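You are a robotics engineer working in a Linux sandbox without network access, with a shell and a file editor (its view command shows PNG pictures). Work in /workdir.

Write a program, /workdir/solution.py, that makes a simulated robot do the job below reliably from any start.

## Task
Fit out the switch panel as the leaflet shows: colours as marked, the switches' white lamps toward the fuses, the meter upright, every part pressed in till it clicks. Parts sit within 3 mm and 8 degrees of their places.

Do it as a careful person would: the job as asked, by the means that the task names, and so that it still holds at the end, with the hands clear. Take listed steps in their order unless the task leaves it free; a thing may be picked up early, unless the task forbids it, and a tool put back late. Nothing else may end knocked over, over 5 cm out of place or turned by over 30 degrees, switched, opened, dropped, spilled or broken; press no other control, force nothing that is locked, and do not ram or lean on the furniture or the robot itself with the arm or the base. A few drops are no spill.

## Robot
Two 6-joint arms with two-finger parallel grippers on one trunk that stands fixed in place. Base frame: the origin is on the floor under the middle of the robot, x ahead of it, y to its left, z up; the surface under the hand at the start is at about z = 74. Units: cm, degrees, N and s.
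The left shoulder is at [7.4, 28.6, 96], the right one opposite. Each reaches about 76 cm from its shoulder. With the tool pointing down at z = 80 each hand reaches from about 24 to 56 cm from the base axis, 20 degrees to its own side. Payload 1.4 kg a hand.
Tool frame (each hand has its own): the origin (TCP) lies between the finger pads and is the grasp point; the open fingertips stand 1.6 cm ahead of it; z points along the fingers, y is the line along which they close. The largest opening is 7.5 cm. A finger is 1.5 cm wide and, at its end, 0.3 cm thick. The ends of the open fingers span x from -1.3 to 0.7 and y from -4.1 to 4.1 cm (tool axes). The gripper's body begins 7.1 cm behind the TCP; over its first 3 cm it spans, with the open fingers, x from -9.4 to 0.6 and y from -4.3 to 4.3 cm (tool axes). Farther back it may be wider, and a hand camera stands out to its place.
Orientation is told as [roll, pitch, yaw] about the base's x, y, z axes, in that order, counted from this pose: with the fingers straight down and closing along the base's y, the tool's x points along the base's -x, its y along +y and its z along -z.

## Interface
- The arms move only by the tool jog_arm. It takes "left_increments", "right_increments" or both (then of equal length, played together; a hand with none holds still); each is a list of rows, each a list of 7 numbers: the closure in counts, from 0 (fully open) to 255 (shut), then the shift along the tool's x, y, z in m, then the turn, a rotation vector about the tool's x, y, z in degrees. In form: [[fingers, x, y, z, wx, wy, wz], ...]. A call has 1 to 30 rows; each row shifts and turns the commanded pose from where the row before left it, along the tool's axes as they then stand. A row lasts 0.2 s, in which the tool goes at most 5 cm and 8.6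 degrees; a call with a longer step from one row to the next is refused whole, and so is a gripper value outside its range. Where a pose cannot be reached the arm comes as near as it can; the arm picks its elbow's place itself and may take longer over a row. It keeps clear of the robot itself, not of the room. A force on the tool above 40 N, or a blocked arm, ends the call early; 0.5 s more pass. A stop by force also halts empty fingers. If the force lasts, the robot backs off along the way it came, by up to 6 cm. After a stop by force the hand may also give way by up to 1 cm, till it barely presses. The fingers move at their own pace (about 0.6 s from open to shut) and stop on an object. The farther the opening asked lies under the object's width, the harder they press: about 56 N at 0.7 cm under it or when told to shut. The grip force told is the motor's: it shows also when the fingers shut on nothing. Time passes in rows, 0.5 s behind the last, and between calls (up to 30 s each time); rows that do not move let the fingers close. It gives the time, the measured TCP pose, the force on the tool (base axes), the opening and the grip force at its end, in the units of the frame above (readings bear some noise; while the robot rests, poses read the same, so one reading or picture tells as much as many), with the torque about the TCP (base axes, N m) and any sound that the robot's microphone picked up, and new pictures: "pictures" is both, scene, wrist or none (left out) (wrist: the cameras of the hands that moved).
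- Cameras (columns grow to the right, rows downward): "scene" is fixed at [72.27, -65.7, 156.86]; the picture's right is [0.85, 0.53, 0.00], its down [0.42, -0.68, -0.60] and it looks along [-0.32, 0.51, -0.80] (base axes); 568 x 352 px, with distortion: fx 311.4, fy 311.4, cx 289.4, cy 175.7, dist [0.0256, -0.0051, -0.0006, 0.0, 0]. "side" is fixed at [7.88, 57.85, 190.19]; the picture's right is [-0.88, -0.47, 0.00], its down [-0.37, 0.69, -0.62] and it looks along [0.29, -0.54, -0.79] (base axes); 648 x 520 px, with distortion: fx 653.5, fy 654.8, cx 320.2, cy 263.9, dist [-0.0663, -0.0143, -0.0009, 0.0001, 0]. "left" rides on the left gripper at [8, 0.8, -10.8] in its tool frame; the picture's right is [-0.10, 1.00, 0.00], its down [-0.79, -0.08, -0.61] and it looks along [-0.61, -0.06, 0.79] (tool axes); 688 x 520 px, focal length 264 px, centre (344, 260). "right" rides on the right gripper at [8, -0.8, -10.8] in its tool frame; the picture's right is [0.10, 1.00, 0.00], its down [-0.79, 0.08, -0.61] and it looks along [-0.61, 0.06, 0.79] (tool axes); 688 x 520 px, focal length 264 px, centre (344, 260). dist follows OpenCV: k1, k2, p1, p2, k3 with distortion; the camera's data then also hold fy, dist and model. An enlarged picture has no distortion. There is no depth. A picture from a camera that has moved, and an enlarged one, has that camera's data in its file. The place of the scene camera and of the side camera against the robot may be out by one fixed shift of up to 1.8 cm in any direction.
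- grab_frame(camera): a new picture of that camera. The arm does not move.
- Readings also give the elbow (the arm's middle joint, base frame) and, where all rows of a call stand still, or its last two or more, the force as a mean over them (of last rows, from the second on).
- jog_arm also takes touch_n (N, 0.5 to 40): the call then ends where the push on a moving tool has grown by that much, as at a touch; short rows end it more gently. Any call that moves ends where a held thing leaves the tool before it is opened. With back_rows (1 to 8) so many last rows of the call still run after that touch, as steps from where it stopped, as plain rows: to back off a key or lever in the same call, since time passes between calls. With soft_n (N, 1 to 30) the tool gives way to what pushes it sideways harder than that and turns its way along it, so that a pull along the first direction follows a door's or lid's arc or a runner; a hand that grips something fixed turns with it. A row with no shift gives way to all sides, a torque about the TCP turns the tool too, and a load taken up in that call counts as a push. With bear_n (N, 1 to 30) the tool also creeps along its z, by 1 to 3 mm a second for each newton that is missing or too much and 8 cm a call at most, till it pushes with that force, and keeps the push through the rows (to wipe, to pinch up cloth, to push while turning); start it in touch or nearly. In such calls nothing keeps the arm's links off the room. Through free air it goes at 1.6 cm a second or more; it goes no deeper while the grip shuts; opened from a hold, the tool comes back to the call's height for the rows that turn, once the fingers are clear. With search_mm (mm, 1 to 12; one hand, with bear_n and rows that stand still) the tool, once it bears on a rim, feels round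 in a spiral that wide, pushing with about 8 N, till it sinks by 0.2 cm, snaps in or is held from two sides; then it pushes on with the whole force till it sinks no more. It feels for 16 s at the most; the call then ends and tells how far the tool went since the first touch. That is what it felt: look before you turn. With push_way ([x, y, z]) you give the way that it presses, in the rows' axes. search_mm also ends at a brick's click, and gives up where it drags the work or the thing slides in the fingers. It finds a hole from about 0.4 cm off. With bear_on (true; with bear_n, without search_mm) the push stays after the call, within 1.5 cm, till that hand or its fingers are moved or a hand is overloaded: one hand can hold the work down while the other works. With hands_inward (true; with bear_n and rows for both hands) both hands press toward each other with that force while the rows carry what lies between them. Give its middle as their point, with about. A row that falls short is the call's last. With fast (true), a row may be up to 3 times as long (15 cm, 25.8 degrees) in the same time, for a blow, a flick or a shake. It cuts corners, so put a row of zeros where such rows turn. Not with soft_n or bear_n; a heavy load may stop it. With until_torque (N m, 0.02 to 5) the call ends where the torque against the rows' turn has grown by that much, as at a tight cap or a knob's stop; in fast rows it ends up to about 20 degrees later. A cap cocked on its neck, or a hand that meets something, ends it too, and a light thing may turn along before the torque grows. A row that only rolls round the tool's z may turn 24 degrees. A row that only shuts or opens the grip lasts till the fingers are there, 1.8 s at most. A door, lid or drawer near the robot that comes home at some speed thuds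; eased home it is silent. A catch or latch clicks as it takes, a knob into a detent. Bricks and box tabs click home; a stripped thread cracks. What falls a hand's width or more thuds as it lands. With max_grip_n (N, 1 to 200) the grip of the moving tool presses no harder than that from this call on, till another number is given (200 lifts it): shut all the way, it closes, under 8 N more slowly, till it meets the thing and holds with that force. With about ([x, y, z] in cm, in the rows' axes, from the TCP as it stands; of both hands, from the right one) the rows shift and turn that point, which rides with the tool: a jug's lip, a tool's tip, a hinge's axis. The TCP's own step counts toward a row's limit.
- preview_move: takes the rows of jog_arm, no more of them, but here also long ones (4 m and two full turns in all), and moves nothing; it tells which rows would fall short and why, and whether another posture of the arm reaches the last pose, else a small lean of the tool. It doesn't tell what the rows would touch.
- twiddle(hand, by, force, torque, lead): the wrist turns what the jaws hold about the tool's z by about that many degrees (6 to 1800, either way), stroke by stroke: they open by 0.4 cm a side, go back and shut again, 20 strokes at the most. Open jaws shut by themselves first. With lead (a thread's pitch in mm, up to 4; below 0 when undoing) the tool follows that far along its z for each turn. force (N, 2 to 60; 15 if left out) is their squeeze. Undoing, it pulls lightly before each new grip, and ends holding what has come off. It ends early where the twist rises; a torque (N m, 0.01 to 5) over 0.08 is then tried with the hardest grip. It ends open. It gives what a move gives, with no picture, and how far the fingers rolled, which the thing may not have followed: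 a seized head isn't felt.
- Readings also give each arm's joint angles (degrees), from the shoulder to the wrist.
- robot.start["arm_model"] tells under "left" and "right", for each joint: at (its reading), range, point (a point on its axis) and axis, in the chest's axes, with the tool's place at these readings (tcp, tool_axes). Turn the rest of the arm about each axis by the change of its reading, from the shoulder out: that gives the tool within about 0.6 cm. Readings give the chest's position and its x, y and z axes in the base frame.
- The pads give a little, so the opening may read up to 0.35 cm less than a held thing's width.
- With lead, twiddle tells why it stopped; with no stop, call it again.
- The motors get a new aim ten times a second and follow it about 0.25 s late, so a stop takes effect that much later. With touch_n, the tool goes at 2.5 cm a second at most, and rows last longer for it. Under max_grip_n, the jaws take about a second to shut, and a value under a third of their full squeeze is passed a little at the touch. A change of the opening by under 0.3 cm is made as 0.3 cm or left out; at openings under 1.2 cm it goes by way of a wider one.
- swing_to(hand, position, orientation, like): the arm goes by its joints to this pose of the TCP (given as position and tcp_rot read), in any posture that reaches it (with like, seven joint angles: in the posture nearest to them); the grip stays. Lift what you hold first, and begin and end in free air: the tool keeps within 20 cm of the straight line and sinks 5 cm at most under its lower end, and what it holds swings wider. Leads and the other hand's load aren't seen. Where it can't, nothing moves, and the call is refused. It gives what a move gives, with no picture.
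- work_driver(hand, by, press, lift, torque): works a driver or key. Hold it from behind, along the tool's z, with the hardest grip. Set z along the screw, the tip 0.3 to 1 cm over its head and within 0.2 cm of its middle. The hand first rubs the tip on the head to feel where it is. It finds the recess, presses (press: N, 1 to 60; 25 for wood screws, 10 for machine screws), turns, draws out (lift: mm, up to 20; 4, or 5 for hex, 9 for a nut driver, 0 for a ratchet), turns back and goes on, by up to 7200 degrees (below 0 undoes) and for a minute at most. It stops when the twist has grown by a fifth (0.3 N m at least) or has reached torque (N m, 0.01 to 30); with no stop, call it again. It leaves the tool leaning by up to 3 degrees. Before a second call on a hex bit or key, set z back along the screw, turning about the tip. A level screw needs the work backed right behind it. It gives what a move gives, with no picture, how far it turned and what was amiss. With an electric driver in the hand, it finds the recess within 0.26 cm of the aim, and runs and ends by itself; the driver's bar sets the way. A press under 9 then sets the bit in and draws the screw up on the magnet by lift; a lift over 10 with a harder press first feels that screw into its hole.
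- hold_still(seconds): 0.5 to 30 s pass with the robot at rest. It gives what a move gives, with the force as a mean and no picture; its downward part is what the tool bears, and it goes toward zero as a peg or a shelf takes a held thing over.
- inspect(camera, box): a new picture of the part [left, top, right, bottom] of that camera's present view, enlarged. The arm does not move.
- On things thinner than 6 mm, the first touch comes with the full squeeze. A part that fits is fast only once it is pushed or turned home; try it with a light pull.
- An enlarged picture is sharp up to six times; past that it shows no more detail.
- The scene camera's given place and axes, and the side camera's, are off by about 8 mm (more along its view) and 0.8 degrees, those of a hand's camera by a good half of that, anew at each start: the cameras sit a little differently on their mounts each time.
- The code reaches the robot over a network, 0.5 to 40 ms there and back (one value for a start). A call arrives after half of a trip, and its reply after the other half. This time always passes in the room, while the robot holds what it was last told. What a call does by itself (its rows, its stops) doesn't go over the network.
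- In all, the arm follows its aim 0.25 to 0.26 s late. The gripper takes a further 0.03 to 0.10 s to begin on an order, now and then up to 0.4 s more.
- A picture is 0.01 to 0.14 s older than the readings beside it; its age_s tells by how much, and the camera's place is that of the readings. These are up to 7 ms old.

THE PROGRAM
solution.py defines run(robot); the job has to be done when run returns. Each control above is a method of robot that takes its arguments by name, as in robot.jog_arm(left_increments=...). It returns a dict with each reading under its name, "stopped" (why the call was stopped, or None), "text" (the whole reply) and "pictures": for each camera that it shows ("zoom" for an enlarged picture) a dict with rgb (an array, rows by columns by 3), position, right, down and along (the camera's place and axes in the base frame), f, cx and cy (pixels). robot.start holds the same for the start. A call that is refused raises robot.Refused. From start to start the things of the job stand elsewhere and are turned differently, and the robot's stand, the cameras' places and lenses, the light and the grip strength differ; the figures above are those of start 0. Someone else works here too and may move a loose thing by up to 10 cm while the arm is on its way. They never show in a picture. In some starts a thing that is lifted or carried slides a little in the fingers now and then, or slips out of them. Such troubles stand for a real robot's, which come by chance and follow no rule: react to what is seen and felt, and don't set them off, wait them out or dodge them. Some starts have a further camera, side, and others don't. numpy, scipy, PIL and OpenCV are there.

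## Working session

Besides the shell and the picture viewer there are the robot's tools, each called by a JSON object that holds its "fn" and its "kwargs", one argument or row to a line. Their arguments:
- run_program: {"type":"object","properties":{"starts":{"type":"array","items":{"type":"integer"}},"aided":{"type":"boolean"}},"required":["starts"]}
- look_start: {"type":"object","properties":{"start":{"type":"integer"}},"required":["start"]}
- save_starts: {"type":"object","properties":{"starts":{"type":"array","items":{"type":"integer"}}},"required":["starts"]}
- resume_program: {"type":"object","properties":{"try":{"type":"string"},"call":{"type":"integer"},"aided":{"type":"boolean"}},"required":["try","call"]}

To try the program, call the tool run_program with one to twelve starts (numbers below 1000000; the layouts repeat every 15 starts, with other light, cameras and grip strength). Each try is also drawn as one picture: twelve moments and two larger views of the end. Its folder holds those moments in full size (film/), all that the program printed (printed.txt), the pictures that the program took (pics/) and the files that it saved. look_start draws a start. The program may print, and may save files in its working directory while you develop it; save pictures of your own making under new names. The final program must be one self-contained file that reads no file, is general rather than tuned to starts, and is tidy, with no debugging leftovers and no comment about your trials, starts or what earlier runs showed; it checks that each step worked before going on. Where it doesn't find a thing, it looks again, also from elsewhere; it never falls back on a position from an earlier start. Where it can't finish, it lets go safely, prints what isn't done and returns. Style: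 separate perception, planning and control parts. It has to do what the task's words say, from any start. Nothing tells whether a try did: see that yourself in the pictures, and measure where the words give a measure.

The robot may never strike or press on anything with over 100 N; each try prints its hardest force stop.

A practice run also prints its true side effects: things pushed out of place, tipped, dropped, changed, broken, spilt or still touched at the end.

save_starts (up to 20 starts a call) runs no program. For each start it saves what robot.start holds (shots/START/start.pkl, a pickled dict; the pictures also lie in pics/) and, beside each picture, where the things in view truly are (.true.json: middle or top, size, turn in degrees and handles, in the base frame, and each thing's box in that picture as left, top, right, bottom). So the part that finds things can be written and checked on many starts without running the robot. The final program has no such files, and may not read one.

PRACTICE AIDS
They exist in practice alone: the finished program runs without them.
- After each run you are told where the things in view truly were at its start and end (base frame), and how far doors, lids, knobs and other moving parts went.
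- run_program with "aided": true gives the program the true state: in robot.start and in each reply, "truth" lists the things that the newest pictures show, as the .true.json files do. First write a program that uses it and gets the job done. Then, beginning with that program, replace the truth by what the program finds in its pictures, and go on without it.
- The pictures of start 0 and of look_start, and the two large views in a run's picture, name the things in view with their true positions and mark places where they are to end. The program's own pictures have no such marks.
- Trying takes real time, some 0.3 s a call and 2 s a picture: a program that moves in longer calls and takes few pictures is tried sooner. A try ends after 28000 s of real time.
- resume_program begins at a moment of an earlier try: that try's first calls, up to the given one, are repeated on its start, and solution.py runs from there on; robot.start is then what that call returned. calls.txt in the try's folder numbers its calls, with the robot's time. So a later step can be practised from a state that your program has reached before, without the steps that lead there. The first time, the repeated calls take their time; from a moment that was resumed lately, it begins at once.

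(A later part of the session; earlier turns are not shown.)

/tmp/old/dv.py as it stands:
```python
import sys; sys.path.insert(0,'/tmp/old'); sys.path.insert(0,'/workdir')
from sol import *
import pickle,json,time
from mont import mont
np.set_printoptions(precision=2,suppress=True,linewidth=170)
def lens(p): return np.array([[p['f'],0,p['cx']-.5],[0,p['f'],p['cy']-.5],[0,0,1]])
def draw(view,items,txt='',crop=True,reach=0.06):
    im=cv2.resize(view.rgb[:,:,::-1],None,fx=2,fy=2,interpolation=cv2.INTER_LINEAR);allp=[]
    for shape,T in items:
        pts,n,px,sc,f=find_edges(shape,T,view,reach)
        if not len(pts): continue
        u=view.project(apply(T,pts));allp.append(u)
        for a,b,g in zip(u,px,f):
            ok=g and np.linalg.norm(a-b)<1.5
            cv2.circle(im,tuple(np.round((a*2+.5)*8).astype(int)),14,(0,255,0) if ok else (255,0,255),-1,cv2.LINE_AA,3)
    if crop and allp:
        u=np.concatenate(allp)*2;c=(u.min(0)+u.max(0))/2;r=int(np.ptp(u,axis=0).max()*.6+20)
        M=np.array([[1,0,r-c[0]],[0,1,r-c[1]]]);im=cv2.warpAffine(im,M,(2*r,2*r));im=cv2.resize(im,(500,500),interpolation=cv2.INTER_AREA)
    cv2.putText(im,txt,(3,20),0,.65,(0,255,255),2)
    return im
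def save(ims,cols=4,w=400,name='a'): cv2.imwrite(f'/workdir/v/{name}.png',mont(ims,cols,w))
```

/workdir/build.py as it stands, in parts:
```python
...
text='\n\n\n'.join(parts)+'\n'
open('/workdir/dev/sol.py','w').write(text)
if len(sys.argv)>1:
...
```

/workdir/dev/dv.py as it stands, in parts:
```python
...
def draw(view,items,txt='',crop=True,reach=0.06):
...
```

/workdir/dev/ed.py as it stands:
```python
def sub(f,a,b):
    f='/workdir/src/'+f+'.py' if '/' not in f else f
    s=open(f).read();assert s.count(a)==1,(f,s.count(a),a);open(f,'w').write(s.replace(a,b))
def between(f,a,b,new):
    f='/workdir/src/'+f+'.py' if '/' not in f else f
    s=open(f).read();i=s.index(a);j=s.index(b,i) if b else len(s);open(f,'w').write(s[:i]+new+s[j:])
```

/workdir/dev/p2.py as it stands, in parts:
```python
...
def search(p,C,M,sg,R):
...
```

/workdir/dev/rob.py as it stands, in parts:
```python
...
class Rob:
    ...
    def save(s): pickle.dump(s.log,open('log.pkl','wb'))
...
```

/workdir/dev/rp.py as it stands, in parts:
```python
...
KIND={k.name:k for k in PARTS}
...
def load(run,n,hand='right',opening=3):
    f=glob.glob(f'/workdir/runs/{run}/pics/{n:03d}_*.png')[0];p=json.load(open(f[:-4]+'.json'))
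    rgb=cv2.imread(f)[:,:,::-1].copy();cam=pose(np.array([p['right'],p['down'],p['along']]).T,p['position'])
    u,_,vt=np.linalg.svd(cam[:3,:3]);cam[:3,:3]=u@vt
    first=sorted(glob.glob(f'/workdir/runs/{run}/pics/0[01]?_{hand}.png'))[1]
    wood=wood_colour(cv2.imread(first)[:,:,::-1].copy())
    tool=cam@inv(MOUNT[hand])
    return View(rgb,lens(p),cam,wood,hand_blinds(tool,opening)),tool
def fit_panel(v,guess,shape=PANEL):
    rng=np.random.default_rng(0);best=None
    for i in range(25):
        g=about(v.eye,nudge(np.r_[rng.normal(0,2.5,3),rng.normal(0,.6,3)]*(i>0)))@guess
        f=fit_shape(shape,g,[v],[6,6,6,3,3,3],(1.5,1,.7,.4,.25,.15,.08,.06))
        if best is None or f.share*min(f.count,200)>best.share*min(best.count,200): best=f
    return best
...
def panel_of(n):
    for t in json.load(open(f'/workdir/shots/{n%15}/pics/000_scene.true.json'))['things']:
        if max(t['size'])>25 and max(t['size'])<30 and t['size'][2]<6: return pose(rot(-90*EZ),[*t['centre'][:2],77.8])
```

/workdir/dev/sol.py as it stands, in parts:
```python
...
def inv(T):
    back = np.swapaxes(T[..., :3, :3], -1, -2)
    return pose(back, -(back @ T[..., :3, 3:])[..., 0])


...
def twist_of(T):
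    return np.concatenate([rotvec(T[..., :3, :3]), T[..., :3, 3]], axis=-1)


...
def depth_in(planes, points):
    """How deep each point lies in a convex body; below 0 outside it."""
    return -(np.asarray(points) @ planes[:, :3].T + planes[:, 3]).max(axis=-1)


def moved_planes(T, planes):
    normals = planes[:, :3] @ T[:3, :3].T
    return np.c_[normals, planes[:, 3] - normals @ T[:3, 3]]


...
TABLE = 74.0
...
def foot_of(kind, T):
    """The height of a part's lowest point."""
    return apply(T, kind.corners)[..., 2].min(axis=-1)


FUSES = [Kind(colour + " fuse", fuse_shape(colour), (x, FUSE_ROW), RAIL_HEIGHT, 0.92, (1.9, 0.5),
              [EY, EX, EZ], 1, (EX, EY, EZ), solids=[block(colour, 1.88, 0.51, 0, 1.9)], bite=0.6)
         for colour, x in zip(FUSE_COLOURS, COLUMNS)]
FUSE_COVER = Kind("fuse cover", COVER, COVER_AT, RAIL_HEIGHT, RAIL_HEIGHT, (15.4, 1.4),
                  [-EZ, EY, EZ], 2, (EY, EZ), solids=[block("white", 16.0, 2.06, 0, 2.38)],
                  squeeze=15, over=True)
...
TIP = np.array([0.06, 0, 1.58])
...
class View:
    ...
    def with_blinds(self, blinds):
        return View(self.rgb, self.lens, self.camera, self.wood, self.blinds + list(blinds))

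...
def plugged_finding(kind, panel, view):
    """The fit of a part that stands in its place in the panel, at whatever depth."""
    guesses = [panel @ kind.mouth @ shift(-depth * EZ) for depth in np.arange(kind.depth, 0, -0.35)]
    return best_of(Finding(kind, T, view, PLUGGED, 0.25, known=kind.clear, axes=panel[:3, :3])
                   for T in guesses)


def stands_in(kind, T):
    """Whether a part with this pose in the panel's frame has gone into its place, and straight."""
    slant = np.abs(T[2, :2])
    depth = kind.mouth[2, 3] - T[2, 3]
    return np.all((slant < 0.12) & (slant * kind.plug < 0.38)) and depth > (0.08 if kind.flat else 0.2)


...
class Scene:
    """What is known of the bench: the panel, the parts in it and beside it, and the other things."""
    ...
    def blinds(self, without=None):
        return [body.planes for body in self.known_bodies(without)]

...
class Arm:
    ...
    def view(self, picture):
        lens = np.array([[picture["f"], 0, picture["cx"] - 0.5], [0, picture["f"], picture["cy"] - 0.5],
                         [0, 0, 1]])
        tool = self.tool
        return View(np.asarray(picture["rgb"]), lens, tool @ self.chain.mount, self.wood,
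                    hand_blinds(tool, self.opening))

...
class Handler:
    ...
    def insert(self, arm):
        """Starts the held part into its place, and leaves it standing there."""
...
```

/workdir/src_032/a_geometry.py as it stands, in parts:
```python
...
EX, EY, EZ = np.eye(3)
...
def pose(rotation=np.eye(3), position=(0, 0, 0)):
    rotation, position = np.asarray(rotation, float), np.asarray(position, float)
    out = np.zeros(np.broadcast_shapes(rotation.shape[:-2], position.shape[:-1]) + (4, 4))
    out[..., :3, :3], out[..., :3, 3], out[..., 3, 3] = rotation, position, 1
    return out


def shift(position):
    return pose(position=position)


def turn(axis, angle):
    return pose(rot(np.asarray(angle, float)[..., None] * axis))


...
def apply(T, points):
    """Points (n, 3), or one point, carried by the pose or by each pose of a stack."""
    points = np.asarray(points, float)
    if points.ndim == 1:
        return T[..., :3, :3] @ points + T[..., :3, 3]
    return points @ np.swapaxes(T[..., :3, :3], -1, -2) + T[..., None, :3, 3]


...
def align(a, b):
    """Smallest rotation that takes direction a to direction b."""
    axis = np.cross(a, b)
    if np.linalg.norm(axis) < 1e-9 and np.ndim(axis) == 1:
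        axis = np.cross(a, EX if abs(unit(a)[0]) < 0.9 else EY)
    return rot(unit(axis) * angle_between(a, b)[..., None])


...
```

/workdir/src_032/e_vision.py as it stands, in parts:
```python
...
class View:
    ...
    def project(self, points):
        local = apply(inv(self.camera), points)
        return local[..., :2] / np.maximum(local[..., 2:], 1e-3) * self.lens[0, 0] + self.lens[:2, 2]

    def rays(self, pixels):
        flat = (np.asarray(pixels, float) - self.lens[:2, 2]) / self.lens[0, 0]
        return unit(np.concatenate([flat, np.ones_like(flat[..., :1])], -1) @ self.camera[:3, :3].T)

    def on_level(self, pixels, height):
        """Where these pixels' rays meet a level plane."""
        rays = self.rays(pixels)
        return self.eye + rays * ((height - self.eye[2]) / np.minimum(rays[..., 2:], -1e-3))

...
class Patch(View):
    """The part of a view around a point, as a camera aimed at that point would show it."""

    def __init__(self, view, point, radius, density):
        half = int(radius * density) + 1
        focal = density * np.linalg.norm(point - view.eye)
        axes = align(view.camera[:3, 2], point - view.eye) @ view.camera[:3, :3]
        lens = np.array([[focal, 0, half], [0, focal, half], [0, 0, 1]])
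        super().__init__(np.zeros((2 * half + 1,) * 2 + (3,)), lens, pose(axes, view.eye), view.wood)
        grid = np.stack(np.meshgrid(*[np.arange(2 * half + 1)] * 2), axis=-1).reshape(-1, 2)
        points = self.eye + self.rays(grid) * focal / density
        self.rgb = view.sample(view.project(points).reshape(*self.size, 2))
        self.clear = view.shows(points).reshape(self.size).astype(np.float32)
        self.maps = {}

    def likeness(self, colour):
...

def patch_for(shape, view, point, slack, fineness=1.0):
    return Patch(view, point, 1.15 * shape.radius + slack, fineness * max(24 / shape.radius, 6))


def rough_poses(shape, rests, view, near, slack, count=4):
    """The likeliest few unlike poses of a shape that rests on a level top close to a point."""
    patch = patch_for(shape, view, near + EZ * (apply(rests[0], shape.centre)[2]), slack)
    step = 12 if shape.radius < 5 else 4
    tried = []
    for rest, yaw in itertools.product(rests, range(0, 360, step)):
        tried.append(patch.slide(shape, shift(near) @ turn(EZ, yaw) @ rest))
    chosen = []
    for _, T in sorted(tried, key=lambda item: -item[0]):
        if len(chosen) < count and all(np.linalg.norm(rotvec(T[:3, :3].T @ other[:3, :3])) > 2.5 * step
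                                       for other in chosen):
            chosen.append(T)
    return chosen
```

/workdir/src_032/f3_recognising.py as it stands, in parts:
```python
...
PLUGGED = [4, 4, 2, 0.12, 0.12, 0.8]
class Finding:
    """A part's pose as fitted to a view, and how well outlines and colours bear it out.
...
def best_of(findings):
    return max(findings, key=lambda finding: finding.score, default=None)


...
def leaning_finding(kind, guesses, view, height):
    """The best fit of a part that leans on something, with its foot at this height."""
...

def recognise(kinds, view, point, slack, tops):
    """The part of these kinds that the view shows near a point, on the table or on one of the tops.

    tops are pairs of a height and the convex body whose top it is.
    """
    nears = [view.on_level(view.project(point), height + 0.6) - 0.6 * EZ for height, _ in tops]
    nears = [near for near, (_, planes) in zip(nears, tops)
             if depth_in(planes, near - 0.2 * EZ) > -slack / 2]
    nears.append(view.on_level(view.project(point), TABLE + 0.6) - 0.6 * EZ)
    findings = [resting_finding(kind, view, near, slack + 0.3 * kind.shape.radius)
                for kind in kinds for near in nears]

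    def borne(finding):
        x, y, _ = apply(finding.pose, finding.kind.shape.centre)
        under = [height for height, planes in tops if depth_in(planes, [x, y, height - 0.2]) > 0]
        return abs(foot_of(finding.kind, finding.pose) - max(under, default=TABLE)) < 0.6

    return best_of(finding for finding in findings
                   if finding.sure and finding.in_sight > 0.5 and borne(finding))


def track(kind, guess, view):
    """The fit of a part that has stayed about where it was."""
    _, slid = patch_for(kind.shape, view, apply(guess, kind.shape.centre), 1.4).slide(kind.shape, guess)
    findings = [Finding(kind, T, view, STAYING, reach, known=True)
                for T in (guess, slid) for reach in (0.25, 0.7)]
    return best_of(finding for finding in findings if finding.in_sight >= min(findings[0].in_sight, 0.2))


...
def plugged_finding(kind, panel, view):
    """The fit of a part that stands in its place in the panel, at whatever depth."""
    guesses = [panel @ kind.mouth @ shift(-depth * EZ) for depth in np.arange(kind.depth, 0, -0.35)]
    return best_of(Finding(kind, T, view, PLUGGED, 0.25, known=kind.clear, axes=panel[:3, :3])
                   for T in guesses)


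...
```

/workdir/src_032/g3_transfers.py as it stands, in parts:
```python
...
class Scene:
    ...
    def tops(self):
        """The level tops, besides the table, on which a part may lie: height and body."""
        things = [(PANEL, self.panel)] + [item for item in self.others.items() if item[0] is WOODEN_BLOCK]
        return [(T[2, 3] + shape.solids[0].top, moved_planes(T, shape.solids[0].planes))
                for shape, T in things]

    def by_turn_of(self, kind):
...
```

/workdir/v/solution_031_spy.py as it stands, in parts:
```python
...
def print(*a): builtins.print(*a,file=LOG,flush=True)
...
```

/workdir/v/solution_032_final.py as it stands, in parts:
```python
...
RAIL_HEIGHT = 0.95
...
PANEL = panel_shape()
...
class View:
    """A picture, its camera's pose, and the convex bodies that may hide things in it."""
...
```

```bash
cd /workdir && cat > /tmp/e.py <<'EOF'
import sys; sys.path.insert(0,'/workdir/dev')
from ed import *
f='/workdir/src/f3_recognising.py'
between(f,'def recognise(','def track(','''def tumbled_finding(kind, view, near, slack):
    """Like resting_finding, but of a part that is propped up at any angle."""
    poses = [pose(align(down, -EZ)) @ shift(-kind.shape.centre)
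             for down in itertools.product((-1, 0, 1), repeat=3) if np.count_nonzero(down) > 1]
    rests = [shift(-foot_of(kind, T) * EZ) @ T for T in poses]
    return leaning_finding(kind, rough_poses(kind.shape, rests, view, near, slack), view, near[2])


def borne(kind, T, tops):
    """Whether a part in this pose neither hangs over the table and the tops, nor sinks into them."""
    points = apply(T, kind.skin)
    under = [np.where(depth_in(planes, points * [1, 1, 0] + (height - 0.5) * EZ) > 0.3, height, TABLE)
             for height, planes in tops]
    return abs(np.min(points[:, 2] - np.max(under, axis=0))) < 0.6


def recognise(kinds, view, point, slack, tops):
    """The part of these kinds that the view shows near a point, on the table or on one of the tops.

    tops are pairs of a height and the convex body whose top it is.
    """
    nears = [view.on_level(view.project(point), height + 0.6) - 0.6 * EZ for height, _ in tops]
    nears = [near for near, (_, planes) in zip(nears, tops)
             if depth_in(planes, near - 0.2 * EZ) > -slack / 2]
    nears.append(view.on_level(view.project(point), TABLE + 0.6) - 0.6 * EZ)

    def likeliest(search):
        findings = [search(kind, view, near, slack + 0.3 * kind.shape.radius)
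                    for kind in kinds for near in nears]
        return best_of(finding for finding in findings
                       if finding.sure and finding.in_sight > 0.5 and borne(finding.kind, finding.pose, tops))

    best = likeliest(resting_finding)
    if len(nears) > 1 and (best is None or best.share < 0.8):
        tumbled = likeliest(tumbled_finding)
        if tumbled and tumbled.share > (best.share + 0.15 if best else 0.8):
            return tumbled
    return best


''')
sub(f,'''    """The fit of a part that stands in its place in the panel, at whatever depth."""
    guesses = [panel @ kind.mouth @ shift(-depth * EZ) for depth in np.arange(kind.depth, 0, -0.35)]
    return best_of(Finding(kind, T, view, PLUGGED, 0.25, known=kind.clear, axes=panel[:3, :3])
                   for T in guesses)
''','''    """The fit of a part that stands in its place at whatever depth, or rides on the rail with one end."""
    guesses = [shift(-depth * EZ) for depth in np.arange(kind.depth, 0, -0.35)]
    if kind.over:
        slope = np.degrees(kind.depth / kind.plug[0])
        guesses += [shift([along, 0, -kind.depth / 2]) @ turn(EY, np.sign(along) * slope)
                    for along in (-0.7, -0.3, 0.3, 0.7)]
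    return best_of(Finding(kind, panel @ kind.mouth @ T, view, PLUGGED, 0.25, known=kind.clear,
                           axes=panel[:3, :3]) for T in guesses)
''')
f='/workdir/src/g3_transfers.py'
sub(f,'''        return [(T[2, 3] + shape.solids[0].top, moved_planes(T, shape.solids[0].planes))
                for shape, T in things]
''','''        return [(T[2, 3] + solid.top, moved_planes(T, solid.planes))
                for shape, T in things for solid in shape.solids]
''')
f='/workdir/src/e_vision.py'
sub(f,'''    """The part of a view around a point, as a camera aimed at that point would show it."""

    def __init__(self, view, point, radius, density):
''','''    """The part of a view around a point, as a camera aimed at that point would show it.

    A pixel is clear if no blind lies before the point's distance; in a level patch, before its height.
    """

    def __init__(self, view, point, radius, density, is_level):
''')
sub(f,'''        points = self.eye + self.rays(grid) * focal / density
''','''        points = self.on_level(grid, point[2]) if is_level else self.eye + self.rays(grid) * focal / density
''')
sub(f,'''def patch_for(shape, view, point, slack, fineness=1.0):
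    return Patch(view, point, 1.15 * shape.radius + slack, fineness * max(24 / shape.radius, 6))
''','''def patch_for(shape, view, point, slack, fineness=1.0, is_level=False):
    return Patch(view, point, 1.15 * shape.radius + slack, fineness * max(24 / shape.radius, 6), is_level)
''')
sub(f,'''    patch = patch_for(shape, view, near + EZ * (apply(rests[0], shape.centre)[2]), slack)
''','''    patch = patch_for(shape, view, near + EZ * apply(rests[0], shape.centre)[2], slack, is_level=True)
''')
EOF
cat dev/ed.py; python3 /tmp/e.py && python3 build.py && grep -n "rough_poses\|tops()" src/*.py && grep -n "def align" -A8 src/a_geometry.py
```

```text
def sub(f,a,b):
    f='/workdir/src/'+f+'.py' if '/' not in f else f
    s=open(f).read();assert s.count(a)==1,(f,s.count(a),a);open(f,'w').write(s.replace(a,b))
def between(f,a,b,new):
    f='/workdir/src/'+f+'.py' if '/' not in f else f
    s=open(f).read();i=s.index(a);j=s.index(b,i) if b else len(s);open(f,'w').write(s[:i]+new+s[j:])
2795 lines
src/e_vision.py:277:def rough_poses(shape, rests, view, near, slack, count=4):
src/f2_finding.py:27:            for guess in rough_poses(shape, [shift(PANEL_HEIGHT * EZ)], view, near, 7, count=3)]
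src/f3_recognising.py:54:    guesses = rough_poses(kind.shape, kind.rests, view, near, slack, count=6)
src/f3_recognising.py:74:    return leaning_finding(kind, rough_poses(kind.shape, rests, view, near, slack), view, near[2])
src/i_looking.py:180:                on_panel = ray_entry(scene.tops()[0][1], view.eye, place[None], 0.5)[0] < 1
src/i_looking.py:195:        finding = recognise(kinds, view.with_blinds(blinds), place, slack, self.scene.tops())
90:def align(a, b):
91-    """Smallest rotation that takes direction a to direction b."""
92-    axis = np.cross(a, b)
93-    if np.linalg.norm(axis) < 1e-9 and np.ndim(axis) == 1:
94-        axis = np.cross(a, EX if abs(unit(a)[0]) < 0.9 else EY)
95-    return rot(unit(axis) * angle_between(a, b)[..., None])
96-
97-
98-def heading(v):
```

```bash
cd /workdir/dev && nproc && cat > q5.py <<'EOF'
import os
os.environ['OMP_NUM_THREADS']=os.environ['OPENBLAS_NUM_THREADS']='1'
from rp import *
import importlib.util,multiprocessing as mp
sp=importlib.util.spec_from_file_location('old','/workdir/v/solution_032_final.py');old=importlib.util.module_from_spec(sp);sp.loader.exec_module(old)
OK={k.name:k for k in old.PARTS};cv2.setNumThreads(1)
def job(f):
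    name,ks,pv,rest=pickle.load(open(f,'rb'))
    if name!='recognise': return
    st=pickle.load(open(os.path.dirname(f)+'/states.pkl','rb'));
    if isinstance(ks,str): return
    point,slack,tops=rest
    pl=tops[0][1];P=min((s['panel'] for s in st.values() if s['panel'] is not None),key=lambda P:np.abs(moved_planes(P,PANEL.solids[0].planes)-pl).max())
    new_tops=[tops[0],(P[2,3]+RAIL_HEIGHT,moved_planes(P,PANEL.solids[1].planes))]+tops[1:]
    t=time.time();a=old.recognise([OK[k] for k in ks],old.View(*pv),point,slack,tops);t1=time.time()
    v=View(*pv);b=recognise([KIND[k] for k in ks],v,point,slack,new_tops);t2=time.time()
    d=lambda r:r and f'{r.kind.name} sh{r.share:.2f} su{r.support:.2f} {apply(r.pose,r.kind.shape.centre)} {r.pose[2,:3]}'
    return f[14:],ks,d(a),d(b),t1-t,t2-t1,b and draw(v,[(b.kind.shape,b.pose)],f[14:-4])
fs=sorted(glob.glob('/workdir/runs/0[23][18]_start*/f*.pkl'))
with mp.Pool(4) as p: R=[r for r in p.map(job,fs,1) if r]
print(len(R),'old',sum(r[2] is not None for r in R),'new',sum(r[3] is not None for r in R),'times',np.mean([r[4] for r in R]),np.mean([r[5] for r in R]),max(r[5] for r in R))
ims=[]
for r in R:
    if r[2]!=r[3]:
        print(r[:4],round(r[5]))
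        if r[6] is not None: ims.append(r[6])
if ims: save(ims[:20],5,380)
EOF
time python3 q5.py
```

```text
2
Still running in the background as job /tmp/bash_jobs.1000/880b42aed79a (pid 6981).
```

```bash
cd /workdir/dev && python3 - <<'EOF'
from rp import *
P0=panel_of(63);K=FUSES[0]
S=Scene();S.panel=P0;S.surveyed=True
for n,a in pickle.load(open('q63.pkl','rb')).items():
    w=View(*a);t=time.time();r=recognise([K],w.with_blinds(S.blinds()),apply(P0@K.mouth,[0,0,.3]),3.5,S.tops())
    print(n,r and (round(r.share,2),round(r.support,2),round(r.in_sight,2),apply(inv(P0@K.mouth)@r.pose,K.shape.centre),r.pose[2,:3]),round(time.time()-t,1))
P0=panel_of(53);K=FUSE_COVER
S=Scene();S.panel=P0;S.surveyed=True;S.fitted={k:k.seat for k in FUSES}
for n,a in pickle.load(open('q53.pkl','rb')).items():
    r=plugged_finding(K,P0,View(*a).with_blinds(S.blinds()))
    print(n,r.sure,round(r.share,2),round(r.support,2),twist_of(inv(P0@K.seat)@r.pose),stands_in(K,inv(P0)@r.pose))
EOF
```

```text
217 None 26.0
219 (np.float64(0.99), np.float32(0.28), np.float64(0.98), array([-0.03, -0.86,  0.33]), array([ 0.  , -1.  , -0.03])) 4.6
223 (np.float64(1.0), np.float32(0.57), np.float64(0.75), array([-0.05, -0.81,  0.23]), array([ 0.  , -1.  , -0.01])) 4.7
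228 (np.float64(0.99), np.float32(0.49), np.float64(0.98), array([ 0.  , -0.81,  0.29]), array([-0.  , -1.  , -0.01])) 4.7
231 (np.float64(0.99), np.float32(0.67), np.float64(0.87), array([ 0.07, -0.8 ,  0.37]), array([ 0.01, -1.  , -0.01])) 4.6
235 None 19.9
243 (np.float64(0.81), np.float32(0.1), np.float64(1.0), array([-0.89, -0.71,  0.86]), array([ 0.64,  0.77, -0.06])) 7.1
547 True 0.93 0.36 [ 1.23  2.31 -0.22  0.45  0.04  0.56] False
549 True 0.97 0.37 [-0.32  3.5  -0.    0.47 -0.02  0.59] False
551 True 0.95 0.23 [ 0.25  3.23 -0.27  0.51 -0.02  0.6 ] False
573 True 0.87 0.46 [-0.16  1.74 -1.37  0.41  0.    0.59] False
575 True 0.88 0.59 [-0.52  3.4  -0.01  0.49 -0.01  0.58] False
577 True 0.99 0.35 [-0.26  3.49 -0.06  0.54  0.01  0.57] False
601 True 0.9 0.53 [-0.24  4.12  0.45  0.55  0.01  0.58] False
603 True 0.73 0.34 [-2.17  0.51  0.33  0.28  0.33  0.67] True
```

```bash
cat /tmp/bash_jobs.1000/880b42aed79a/stdout /tmp/bash_jobs.1000/880b42aed79a/stderr | cut -c1-260
```

```text
2
202 old 16 new 45 times 4.243492845261451 8.478273612437862 56.68815994262695
('028_start30/f050.pkl', ['orange fuse'], None, 'orange fuse sh0.94 su0.28 [51.57  0.53 80.05] [0.51 0.03 0.86]') 26
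('028_start30/f051.pkl', ['orange fuse'], None, 'orange fuse sh0.94 su0.48 [51.43  0.86 79.92] [-0.27  0.01  0.96]') 33
('028_start30/f052.pkl', ['orange fuse'], None, 'orange fuse sh1.00 su0.54 [51.7   0.47 79.98] [ 0.33 -0.12  0.94]') 32
('028_start30/f058.pkl', ['orange fuse'], None, 'orange fuse sh0.86 su0.58 [51.56  0.39 80.08] [-0.82 -0.07  0.56]') 11
('028_start30/f060.pkl', ['orange fuse'], None, 'orange fuse sh0.81 su0.50 [51.58  0.26 79.85] [ 0.92  0.37 -0.15]') 33
('028_start30/f061.pkl', ['orange fuse'], None, 'orange fuse sh0.87 su0.60 [51.56  0.49 79.95] [ 0.3  -0.04  0.95]') 31
('028_start30/f062.pkl', ['orange fuse'], None, 'orange fuse sh0.87 su0.64 [51.49  0.52 79.97] [-0.93  0.21 -0.31]') 15
('028_start30/f063.pkl', ['orange fuse'], None, 'orange fuse sh1.00 su0.15 [51.45  0.66 80.1 ] [ 0.73 -0.07  0.68]') 33
('028_start30/f068.pkl', ['orange fuse'], None, 'orange fuse sh0.91 su0.38 [51.37  0.66 79.94] [-0.28  0.08  0.96]') 34
('028_start30/f069.pkl', ['orange fuse'], None, 'orange fuse sh0.93 su0.67 [51.37  0.44 80.09] [-0.6  -0.06  0.8 ]') 10
('028_start30/f075.pkl', ['orange fuse'], None, 'orange fuse sh0.95 su0.65 [51.47  0.49 80.09] [-0.61 -0.07  0.79]') 10
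('028_start30/f076.pkl', ['orange fuse'], None, 'orange fuse sh1.00 su0.49 [51.43  1.01 79.94] [-0.27  0.08  0.96]') 31
('028_start30/f077.pkl', ['orange fuse'], None, 'orange fuse sh0.98 su0.55 [51.47  0.48 79.98] [ 0.34 -0.07  0.94]') 31
('028_start30/f078.pkl', ['orange fuse'], None, 'orange fuse sh0.96 su0.62 [51.87  0.59 79.45] [ 0.13 -0.92  0.36]') 9
('028_start30/f079.pkl', ['orange fuse'], None, 'orange fuse sh0.87 su0.11 [51.53  0.32 79.7 ] [-1.    0.01  0.  ]') 9
('028_start30/f085.pkl', ['orange fuse'], None, 'orange fuse sh0.96 su0.64 [51.49  0.6  80.09] [-0.6  -0.06  0.8 ]') 10
('028_start30/f093.pkl', ['orange fuse'], None, 'orange fuse sh0.91 su0.61 [51.59  0.62 79.95] [ 0.27 -0.16  0.95]') 34
('028_start30/f094.pkl', ['orange fuse'], None, 'orange fuse sh0.89 su0.69 [51.61  0.57 80.05] [ 0.51 -0.    0.86]') 33
('028_start30/f095.pkl', ['orange fuse'], None, 'orange fuse sh0.99 su0.47 [51.51  0.97 79.9 ] [-0.23 -0.04  0.97]') 31
('028_start30/f096.pkl', ['orange fuse'], None, 'orange fuse sh0.91 su0.59 [51.69  0.64 79.97] [0.33 0.04 0.94]') 31
('028_start30/f097.pkl', ['orange fuse'], None, 'orange fuse sh0.94 su0.41 [51.65  1.06 79.89] [-0.22 -0.03  0.97]') 33
('028_start30/f098.pkl', ['orange fuse'], None, 'orange fuse sh0.89 su0.43 [51.63  0.58 79.94] [-0.94 -0.22  0.27]') 14
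('028_start30/f100.pkl', ['orange fuse'], None, 'orange fuse sh0.93 su0.41 [51.53  0.71 79.9 ] [-0.22 -0.05  0.97]') 37
('028_start30/f101.pkl', ['orange fuse'], None, 'orange fuse sh0.93 su0.72 [51.6   0.56 80.05] [ 0.51 -0.    0.86]') 31
('028_start30/f102.pkl', ['orange fuse'], None, 'orange fuse sh0.98 su0.48 [51.44  0.87 79.9 ] [-0.23 -0.03  0.97]') 35
('028_start30/f103.pkl', ['orange fuse'], None, 'orange fuse sh0.93 su0.63 [51.73  0.53 79.96] [ 0.29 -0.17  0.94]') 32
('028_start31/f082.pkl', ['yellow fuse'], None, 'yellow fuse sh0.95 su0.68 [ 50.91 -11.42  78.08] [ 0.01 -1.   -0.01]') 7
('028_start31/f083.pkl', ['yellow fuse'], 'yellow fuse sh0.83 su0.10 [ 50.85 -11.5   78.09] [-0.01 -1.    0.01]', 'yellow fuse sh0.84 su0.10 [ 50.85 -11.51  78.07] [-0. -1.  0.]') 4
('028_start31/f085.pkl', ['yellow fuse'], None, 'yellow fuse sh0.84 su0.31 [ 49.8  -12.1   79.15] [ 0.76  0.08 -0.64]') 18
('028_start34/f054.pkl', ['red fuse'], None, 'red fuse sh0.91 su0.55 [56.41 11.44 78.13] [ 0.01 -1.   -0.02]') 6

real	10m47.130s
user	20m1.929s
sys	0m33.288s
```

View /workdir/v/a.png

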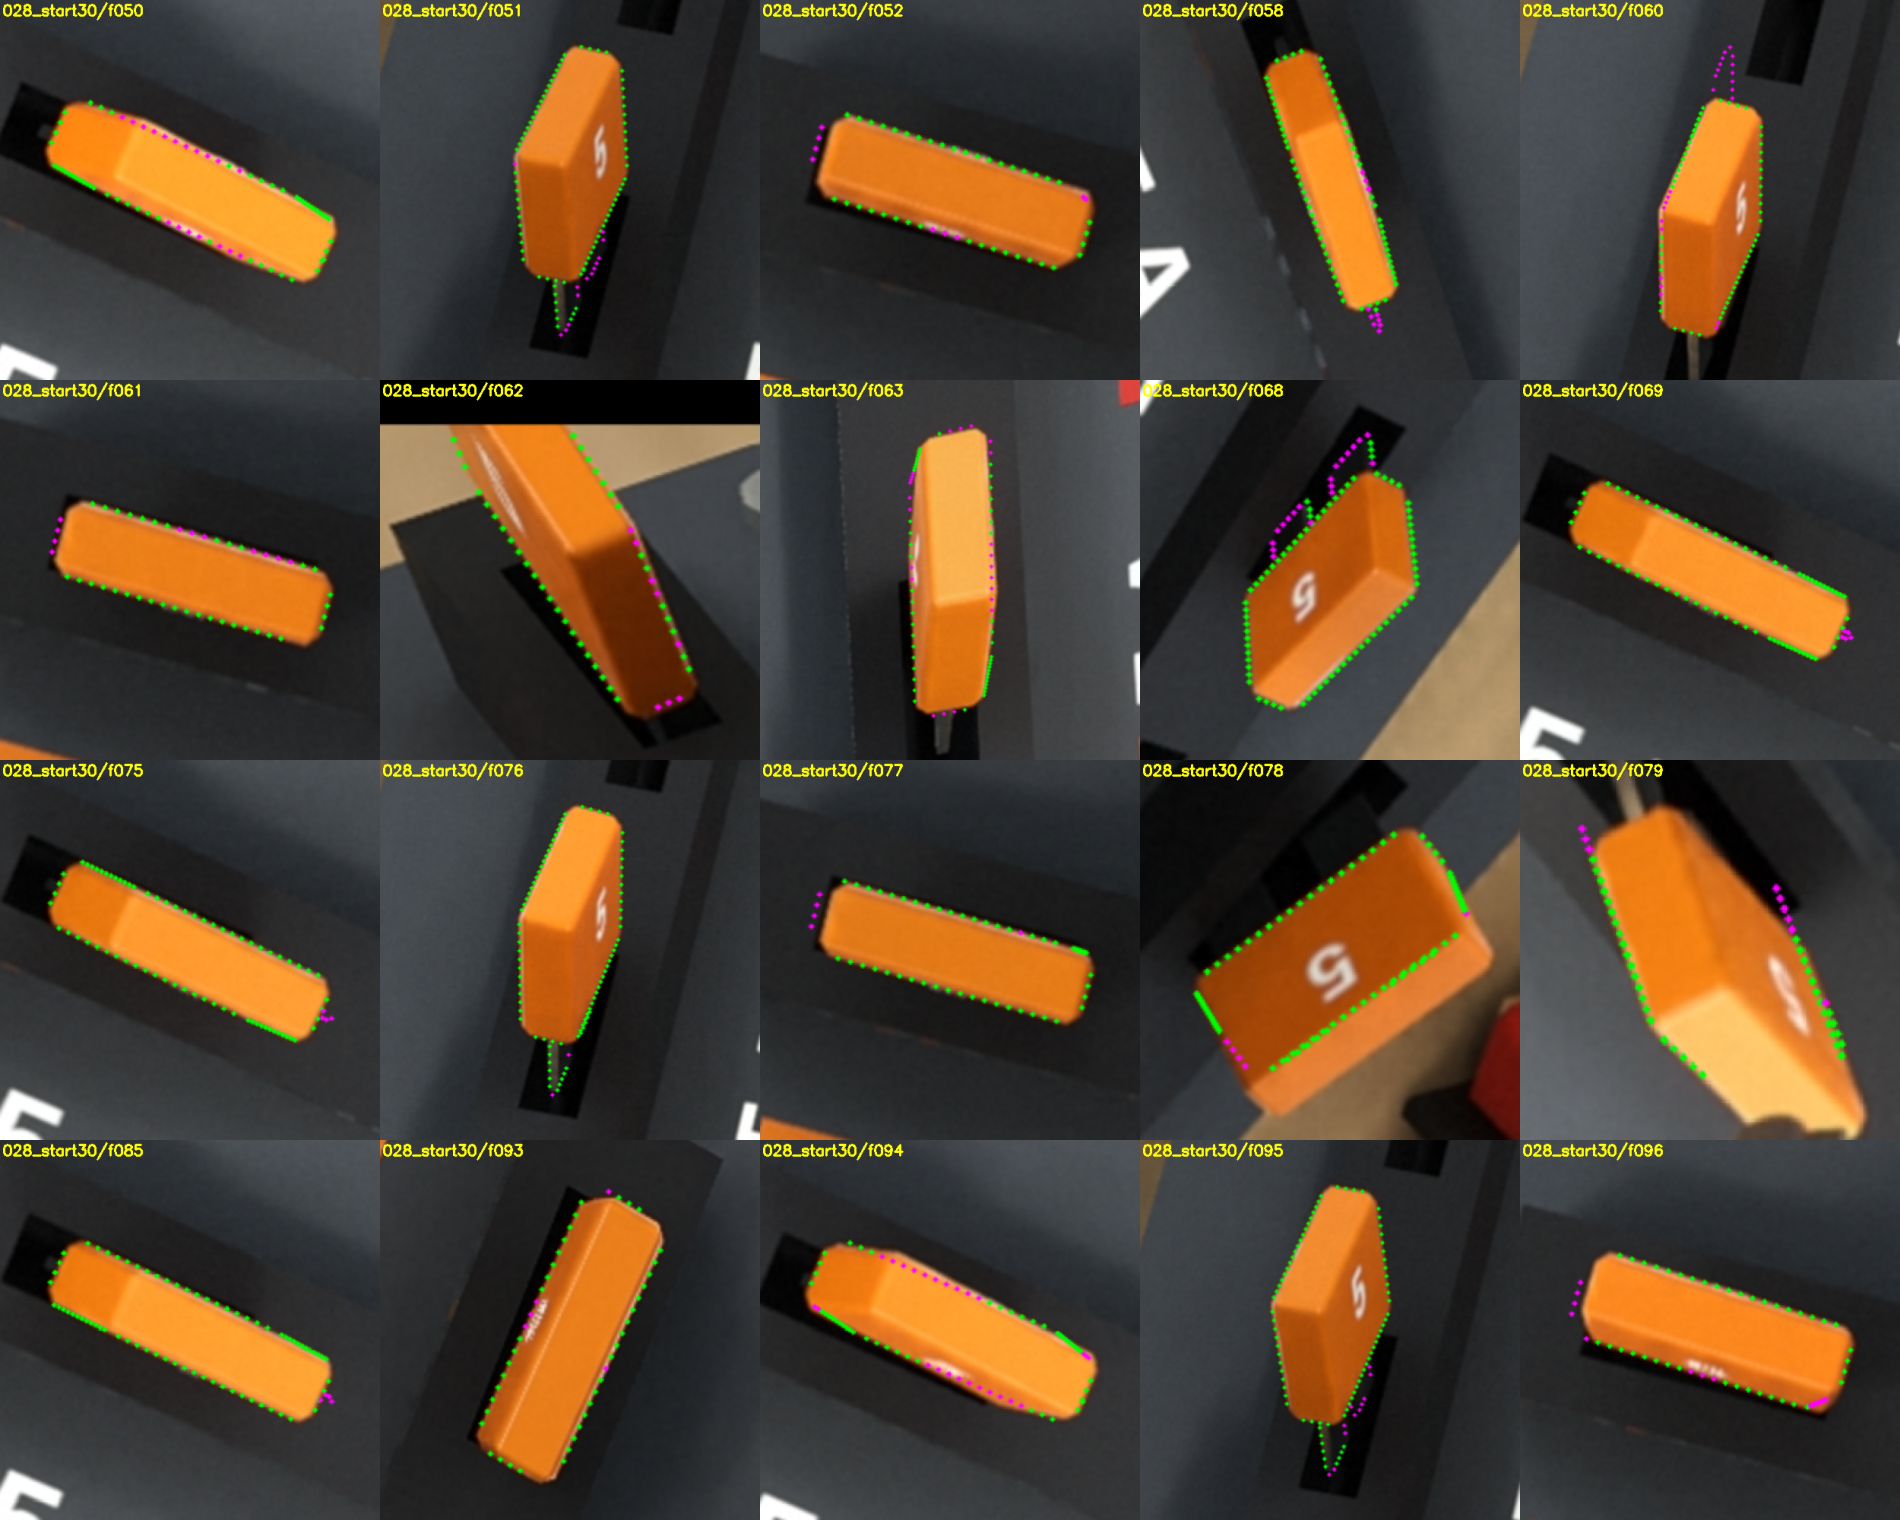

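```bash
cd /workdir && grep -n "orange" runs/028_start30/log.txt | cut -c1-170 | grep -v "recognise none" | head -40
```

```text
13:   f6 recog orange fuse su0.66 sh0.99 in1.0 [  0.    -1.    -0.03  58.92 -14.64  74.32] 
28:[322s c127 r662 p93] STEP advance orange fuse
29:   f20 track orange fuse su0.69 sh0.86 in1.0 [-0.1   0.05 -0.23  0.12  0.03  0.07] 
30:[350s c129 r686 p95] carry orange fuse turn c2.9 right w1.88 lean24>24 at[ 59.04 -14.72] to[ 36.   -28.37] tip[0.   0.   1.49]
31:   f21 track orange fuse su0.61 sh0.96 in1.0 [-0.75  0.16 -0.04  0.03  0.14 -0.02] 
33:   f22 track orange fuse su0.31 sh0.97 in1.0 [-0.77 -0.18  0.01 -0.17 -0.05  0.07] 
34:   f23 track orange fuse su0.32 sh0.99 in1.0 [-0.71 -0.1   0.04 -0.04  0.02 -0.01] 
35:   f24 held_ orange fuse su-0.08 sh0.98 in0.9 [-0.18  0.04  0.01 -0.02  0.03 -0.03] 
38:   f25 held_ orange fuse su-0.19 sh0.99 in0.9 [-2.38  0.09  0.03 -0.   -0.11 -0.08] 
39:[406s c154 r752 p97] STEP advance orange fuse
40:   f26 track orange fuse su-0.03 sh0.98 in1.0 [-0.71  0.38 -0.11  0.02  0.03  0.05] 
41:[406s c155 r754 p98] carry orange fuse fit c0.0 right w1.88 lean33>57 at[ 36.06 -28.37] to[51.57  0.8 ] tip[ 0.   -0.08  1.49]
42:   f27 track orange fuse su0.79 sh0.91 in1.0 [ 0.18 -0.38  0.08  0.    0.04 -0.17] 
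43:   f28 track orange fuse su0.79 sh0.97 in1.0 [0.3  0.08 0.01 0.04 0.02 0.05] 
44:   f29 held_ orange fuse su0.79 sh0.99 in0.9 [ 0.04 -0.05  0.   -0.01 -0.   -0.01] 
47:   f30 held_ orange fuse su-0.71 sh0.63 in0.9 [ 0.54  0.03 -0.14  0.   -0.   -0.  ] UNSURE
51:[471s c180 r836 p100] STEP push_home orange fuse
53:   f33 plugg orange fuse su0.29 sh1.00 in0.6 [1.66 1.11 0.8  0.12 0.02 0.06] 
59:[550s c217 r922 p101] STEP push_home orange fuse
61:   f36 plugg orange fuse su0.43 sh0.82 in1.0 [-0.74 13.19 -2.37  0.02 -0.04  0.72] 
62:   f37 stuck orange fuse su0.60 sh1.00 in1.0 [25.96 10.37 -8.    0.08  0.49  0.67] 
64:   f39 plugg orange fuse su0.58 sh0.90 in0.6 [-0.6   8.37 -2.2   0.01 -0.01  0.05] 
65:   f40 stuck orange fuse su0.57 sh0.99 in1.0 [24.42  7.87 -7.49  0.11  0.43  0.61] 
67:   f42 plugg orange fuse su0.39 sh0.96 in1.0 [ 0.62 14.84 -1.25 -0.15 -0.08  0.84] 
68:   f43 stuck orange fuse su0.46 sh0.95 in1.0 [ 0.57 15.78 -1.1  -0.08 -0.03  0.77] 
70:   f45 plugg orange fuse su0.41 sh1.00 in1.0 [-0.71 11.75 -0.73 -0.07  0.05  0.89] 
71:   f46 stuck orange fuse su0.46 sh0.99 in1.0 [-0.78 15.88 -1.52 -0.07  0.01  0.78] 
72:Setback: the orange fuse does not stand in its place
75:[583s c229 r958 p106] STEP advance orange fuse
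76:   f48 track orange fuse su0.48 sh0.69 in1.0 [-1.08  0.54  1.27 -0.07 -0.1   0.07] 
82:   f53 recog orange fuse su0.65 sh0.88 in0.6 [ 0.02 -1.    0.08 52.65  1.12 78.08] 
84:[642s c248 r1036 p129] carry orange fuse fetch c6.8 left w1.88 lean24>24 at[52.65  1.12] to[36.56 30.49] tip[-0.06  0.08  1.37]
85:   f54 track orange fuse su0.72 sh0.80 in0.6 [-0.11  4.62 -0.54  0.69  0.    0.24] 
86:   f55 track orange fuse su0.65 sh0.85 in0.5 [ 0.12  2.19  0.29  0.02 -0.03  0.09] 
88:   f56 track orange fuse su0.66 sh0.76 in0.6 [-0.    1.35 -0.34  0.14 -0.03  0.07] 
89:Setback: the orange fuse is not in the hand
92:[694s c267 r1092 p130] STEP advance orange fuse
100:   f64 recog orange fuse su0.50 sh0.92 in0.6 [-0.93 -0.25  0.28 50.81  2.36 78.74] 
102:[809s c304 r1229 p151] carry orange fuse turn c4.4 left w1.90 lean42>36 at[50.81  2.36] to[36.67 28.58] tip[-0.35 -0.16  0.95]
103:   f65 track orange fuse su0.15 sh0.15 in0.6 [ 0.27  0.1  -0.09  0.02  0.84  0.87] UNSURE
```

```bash
cd /workdir && grep -n -B1 -A7 "insert" runs/031_start41/log.txt | cut -c1-150 | sed -n 1,30p; python3 - <<'EOF'
import re,glob
for d in sorted(glob.glob('/workdir/runs/031_start*')):
    L=open(d+'/log.txt').read().split('\n');kind=None;rim=[]
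    for l in L:
        m=re.search(r'STEP (\w+) (.*)',l)
        if m: kind=m.group(2)
        if 'rim' in l: rim.append(l.strip()[4:])
        if kind and kind.endswith('fuse') and '-> enter' in l:
            m=re.search(r'depth(\S+) rel\[(.*)\] lean(\d+)',l);r=[float(x) for x in m.group(2).split()]
            print(d[-2:],kind[:3],m.group(1),r[3:5],m.group(3),*rim,end=' | ');rim=[]
    print()
EOF
```

```text
39-   -> picked open1.80 vs plan [-0.03 -0.06  0.04 -0.11  0.01 -0.01]
40:[415s c153 r724 p86] insert 
41-   f25 held_ orange fuse su-0.38 sh0.99 in0.9 [ 0.03  0.01  0.01 -0.    0.   -0.  ] 
42-   f26 panel [-0.06 -0.17 -0.14  0.03 -0.06 -0.07]
43-   f27 panel [-0.16 -0.12  0.08 -0.11 -0.08 -0.12]
44-   seen [ 0.24 -0.13 -0.66]
45-   f28 panel [-0.14 -0.13 -0.01  0.03  0.06 -0.1 ]
46-   seen [ 0.18 -0.18 -0.67]
47-   f29 panel [-0.11 -0.11 -0.06  0.03 -0.03 -0.09]
--
72-   -> picked open1.80 vs plan [-0.09 -0.32  0.13 -0.04  0.01  0.07]
73:[590s c224 r955 p93] insert 
74-   f42 held_ red fuse su0.10 sh0.94 in0.9 [ 0.01  0.06  0.   -0.   -0.   -0.01] 
75-   f43 panel [-0.04 -0.14 -0.17  0.01 -0.07 -0.08]
76-   f44 panel [-0.2  -0.27  0.23 -0.05 -0.08 -0.13]
77-   seen [ 0.03 -0.04 -0.49]
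78-   -> enter [1. 1.] depth0.48 rel[-0.66  0.57  0.4  -0.03 -0.15 -0.55] lean56
79-[627s c238 r1024 p94] STEP push_home red fuse
80-   f45 panel [-0.1  -0.08 -0.18  0.08  0.08 -0.08]
--
101-   -> picked open1.80 vs plan [-0.03 -0.19  0.04 -0.07  0.01  0.05]
102:[729s c284 r1153 p100] insert 
103-   f57 held_ blue fuse su-0.35 sh0.79 in0.9 [-0.02 -0.06  0.   -0.   -0.    0.  ] 
104-   f58 panel [-0.08 -0.1  -0.16  0.02  0.01 -0.12]
105-   f59 panel [-0.11 -0.28  0.15 -0.08 -0.06 -0.14]
106-   seen [ 0.23 -0.21 -0.65]
107-   f60 panel [-0.14 -0.13  0.02  0.03  0.04 -0.12]
108-   seen [ 0.25 -0.15 -0.66]
109-   f61 panel [-0.12 -0.1  -0.05 -0.    0.03 -0.13]
--
40 ora 0.47 [0.02, -0.19] 56 | 40 red 0.70 [0.04, 0.05] 57 | 40 blu 0.46 [-0.07, -0.02] 56 | 40 yel 0.44 [-0.01, -0.12] 56 | 
41 ora 0.59 [-0.01, -0.16] 56 | 41 red 0.48 [-0.03, -0.15] 56 | 41 blu 0.56 [-0.03, -0.01] 56 | 41 yel 0.57 [0.11, -0.03] 56 | 
42 ora 0.63 [0.13, -0.15] 57 | 42 red 0.61 [-0.01, -0.06] 56 | 42 blu 0.59 [-0.08, -0.12] 56 | 42 yel 0.61 [-0.11, -0.17] 56 | 
43 ora 0.52 [0.12, -0.35] 56 | 43 red 0.46 [-0.16, -0.23] 55 | 43 blu 0.65 [-0.15, -0.18] 56 | 43 yel 0.71 [0.04, -0.02] 56 | 
44 ora 0.50 [-0.2, -0.19] 56 | 44 red 0.56 [-0.17, -0.22] 56 | 44 blu 0.59 [-0.14, -0.14] 56 | 44 yel 0.38 [0.15, 0.21] 57 | 44 yel 0.18 [0.29, 0.18] 57 | 44 yel 0.00 [-0.39, -0.68] 56 | 44 yel 0.57 [-0.16, -0.03] 56 | 
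45 ora 0.58 [-0.02, -0.08] 57 | 45 red 0.63 [-0.03, -0.08] 57 | 45 blu 0.54 [-0.11, -0.14] 56 | 45 yel 0.60 [-0.11, -0.09] 57 | 
46 ora 0.71 [0.19, -0.05] 56 | 46 red 0.59 [0.03, -0.01] 56 | 46 blu 0.49 [-0.12, -0.17] 68 | 46 yel 0.68 [0.17, -0.14] 57 | 
47 ora 0.74 [0.05, -0.02] 57 | 47 red 0.51 [-0.04, -0.12] 56 | 47 blu 0.58 [0.04, 0.04] 56 | 47 yel 0.48 [0.08, 0.07] 68 | 
48 ora 0.58 [-0.08, -0.0] 56 | 48 red 0.54 [0.0, -0.1] 56 | 48 blu 0.55 [-0.12, -0.21] 56 | 48 yel 0.39 [-0.1, 0.0] 56 | 
49 ora 0.61 [0.05, -0.32] 56 | 49 red 0.54 [0.14, -0.32] 56 | 49 blu 0.52 [-0.1, -0.23] 56 | 49 yel 0.60 [0.17, -0.03] 56 | 
50 ora 0.52 [0.04, -0.13] 56 | 50 red 0.30 [0.09, -0.03] 56 | 50 red 0.68 [-0.05, -0.13] 56 | 50 blu 0.62 [0.04, -0.13] 56 | 50 yel 0.46 [-0.12, -0.16] 56 | 
51 ora 0.45 [-0.08, -0.34] 56 | 51 red 0.52 [-0.03, -0.27] 68 | 51 blu 0.74 [0.13, -0.15] 56 | 51 yel 0.53 [-0.11, -0.06] 56 | 
```

```bash
cd /workdir && python3 - <<'EOF'
import re,glob
for d in sorted(glob.glob('/workdir/runs/031_start*')):
    L=open(d+'/log.txt').read().split('\n');kind=None;rim=[]
    for l in L:
        m=re.search(r'STEP (\w+) (.*)',l)
        if m: kind=m.group(2)
        if l.startswith('   seen'): rim.append(l.split('[')[1].strip(' ]').split()[1])
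        if kind and kind.endswith('fuse') and '-> enter' in l:
            print(','.join(rim),end=' | ');rim=[]
    print(d[-2:])
EOF
cd dev && cat > q6.py <<'EOF'
from rp import *
P0=panel_of(63);K=FUSES[0];ims=[]
# in-hand pose relative to the camera, from the close views; then the fuse against the panel in the wide ones
v,tool=load('032_start63',184,'right',1.8)
best=[]
for th in range(0,360,15):
  for z in (.2,.6,1.0):
    T=tool@shift(TIP)@turn(EY,th)@turn(EZ,90)@shift([0,0,-z-.4])
    best.append(Finding(K,T,v,[20,20,20,1,1,1],.7,known=True))
best.sort(key=lambda f:-f.score)
for f in best[:4]: print(round(f.share,2),round(f.support,2),twist_of(inv(tool)@f.pose))
G=inv(tool)@best[0].pose;ims.append(draw(v,[(K.shape,best[0].pose)],'184'))
for n in (189,200):
    v,tool=load('032_start63',n,'right',1.8);f=Finding(K,tool@G,v,[20,20,20,1,1,1],.25,known=True);print(n,round(f.share,2),twist_of(inv(tool@G)@f.pose));ims.append(draw(v,[(K.shape,f.pose)],str(n)))
for n in (190,195,201,206,208,211):
    v,tool=load('032_start63',n,'right',1.8)
    w=v.with_blinds([moved_planes(tool@G,K.hull)]);f=fit_panel(w,P0)
    print(n,round(f.share,2),f.count,'fuse in mouth',twist_of(inv(f.pose@K.mouth)@tool@G@turn(EZ,180*((inv(f.pose)@tool@G)[0,0]<0))),'eye',apply(inv(f.pose@K.mouth),v.eye),np.sqrt(np.diag(np.linalg.inv(f.information))))
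    ims.append(draw(v,[(PANEL,f.pose),(K.shape,tool@G)],str(n),crop=False))
save(ims,3,620)
EOF
python3 q6.py
```

```text
-0.14 | 0.07 | 0.05 | -0.02 | 40
-0.13,-0.18,-0.11 | -0.04 | -0.21,-0.15,-0.01 | -0.24,-0.1,-0.08 | 41
-0.12,-0.09,-0.01 | -0.18,-0.12,-0.03 | -0.18,-0.05 | -0.05,-0.05,-0.05 | 42
-0.15 | -0.13 | -0.05 | 0.04 | 43
-0.01 | -0.05 | -0.13,-0.08,-0.07 | 0.3 | 0.24 | -0.76 | -0.03,0.08 | 44
-0.04 | -0.15,-0.06,-0.05 | -0.06 | -0.22,-0.05,-0.02 | 45
-0.12 | -0.27,-0.14,-0.04 |  | -0.21,-0.19,-0.18 | 46
-0. | -0.04 | -0.13,0.03 |  | 47
-0.16,-0.12,-0.01 | -0.21,-0.05 | -0.09 | 0.1 | 48
-0.12 | -0.14 | -0.11 | -0.08 | 49
0.11 | 0.03 | -0.07 | -0.15,-0.14,-0.07 | -0.05 | 50
-0.04 |  | -0.2,-0.2,-0.2 | 0.06 | 51
0.98 0.74 [-77.79 -74.83  65.11   1.68  -0.03   1.95]
0.98 0.74 [-76.1  -76.03  64.56   1.7   -0.02   1.92]
0.98 0.71 [-100.82  -94.92   47.91    1.48   -0.      2.35]
0.71 0.68 [-119.11 -114.99   23.14    1.06    0.02    2.59]
189 0.97 [-0.64 -0.61 -1.55  0.    0.04 -0.03]
200 0.98 [ 1.07 -0.78  0.63  0.02  0.12 -0.  ]
190 0.91 288 fuse in mouth [-23.6   -0.35   1.56  -0.1   -0.47   1.91] eye [  0.67 -14.61   3.55] [0.07 0.08 0.1  0.02 0.01 0.01]
195 0.75 274 fuse in mouth [-23.88  -1.31   0.92   0.22  -1.19  -0.61] eye [  0.85 -15.33   1.11] [0.07 0.08 0.15 0.04 0.01 0.01]
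201 0.92 289 fuse in mouth [-23.54  -0.43   1.24   0.12  -0.49   1.95] eye [  0.82 -14.64   3.58] [0.07 0.08 0.1  0.02 0.01 0.01]
206 0.74 274 fuse in mouth [-23.93  -0.98   1.33   0.13  -1.03  -0.6 ] eye [  0.85 -15.16   1.13] [0.07 0.08 0.15 0.04 0.01 0.01]
208 0.74 276 fuse in mouth [-24.06  -1.23   1.48   0.11  -0.9   -0.61] eye [  0.88 -15.03   1.16] [0.07 0.08 0.15 0.04 0.01 0.01]
211 0.75 275 fuse in mouth [-24.34  -1.43   1.49   0.11  -0.91  -0.61] eye [  0.89 -15.03   1.23] [0.07 0.08 0.15 0.04 0.01 0.01]
```

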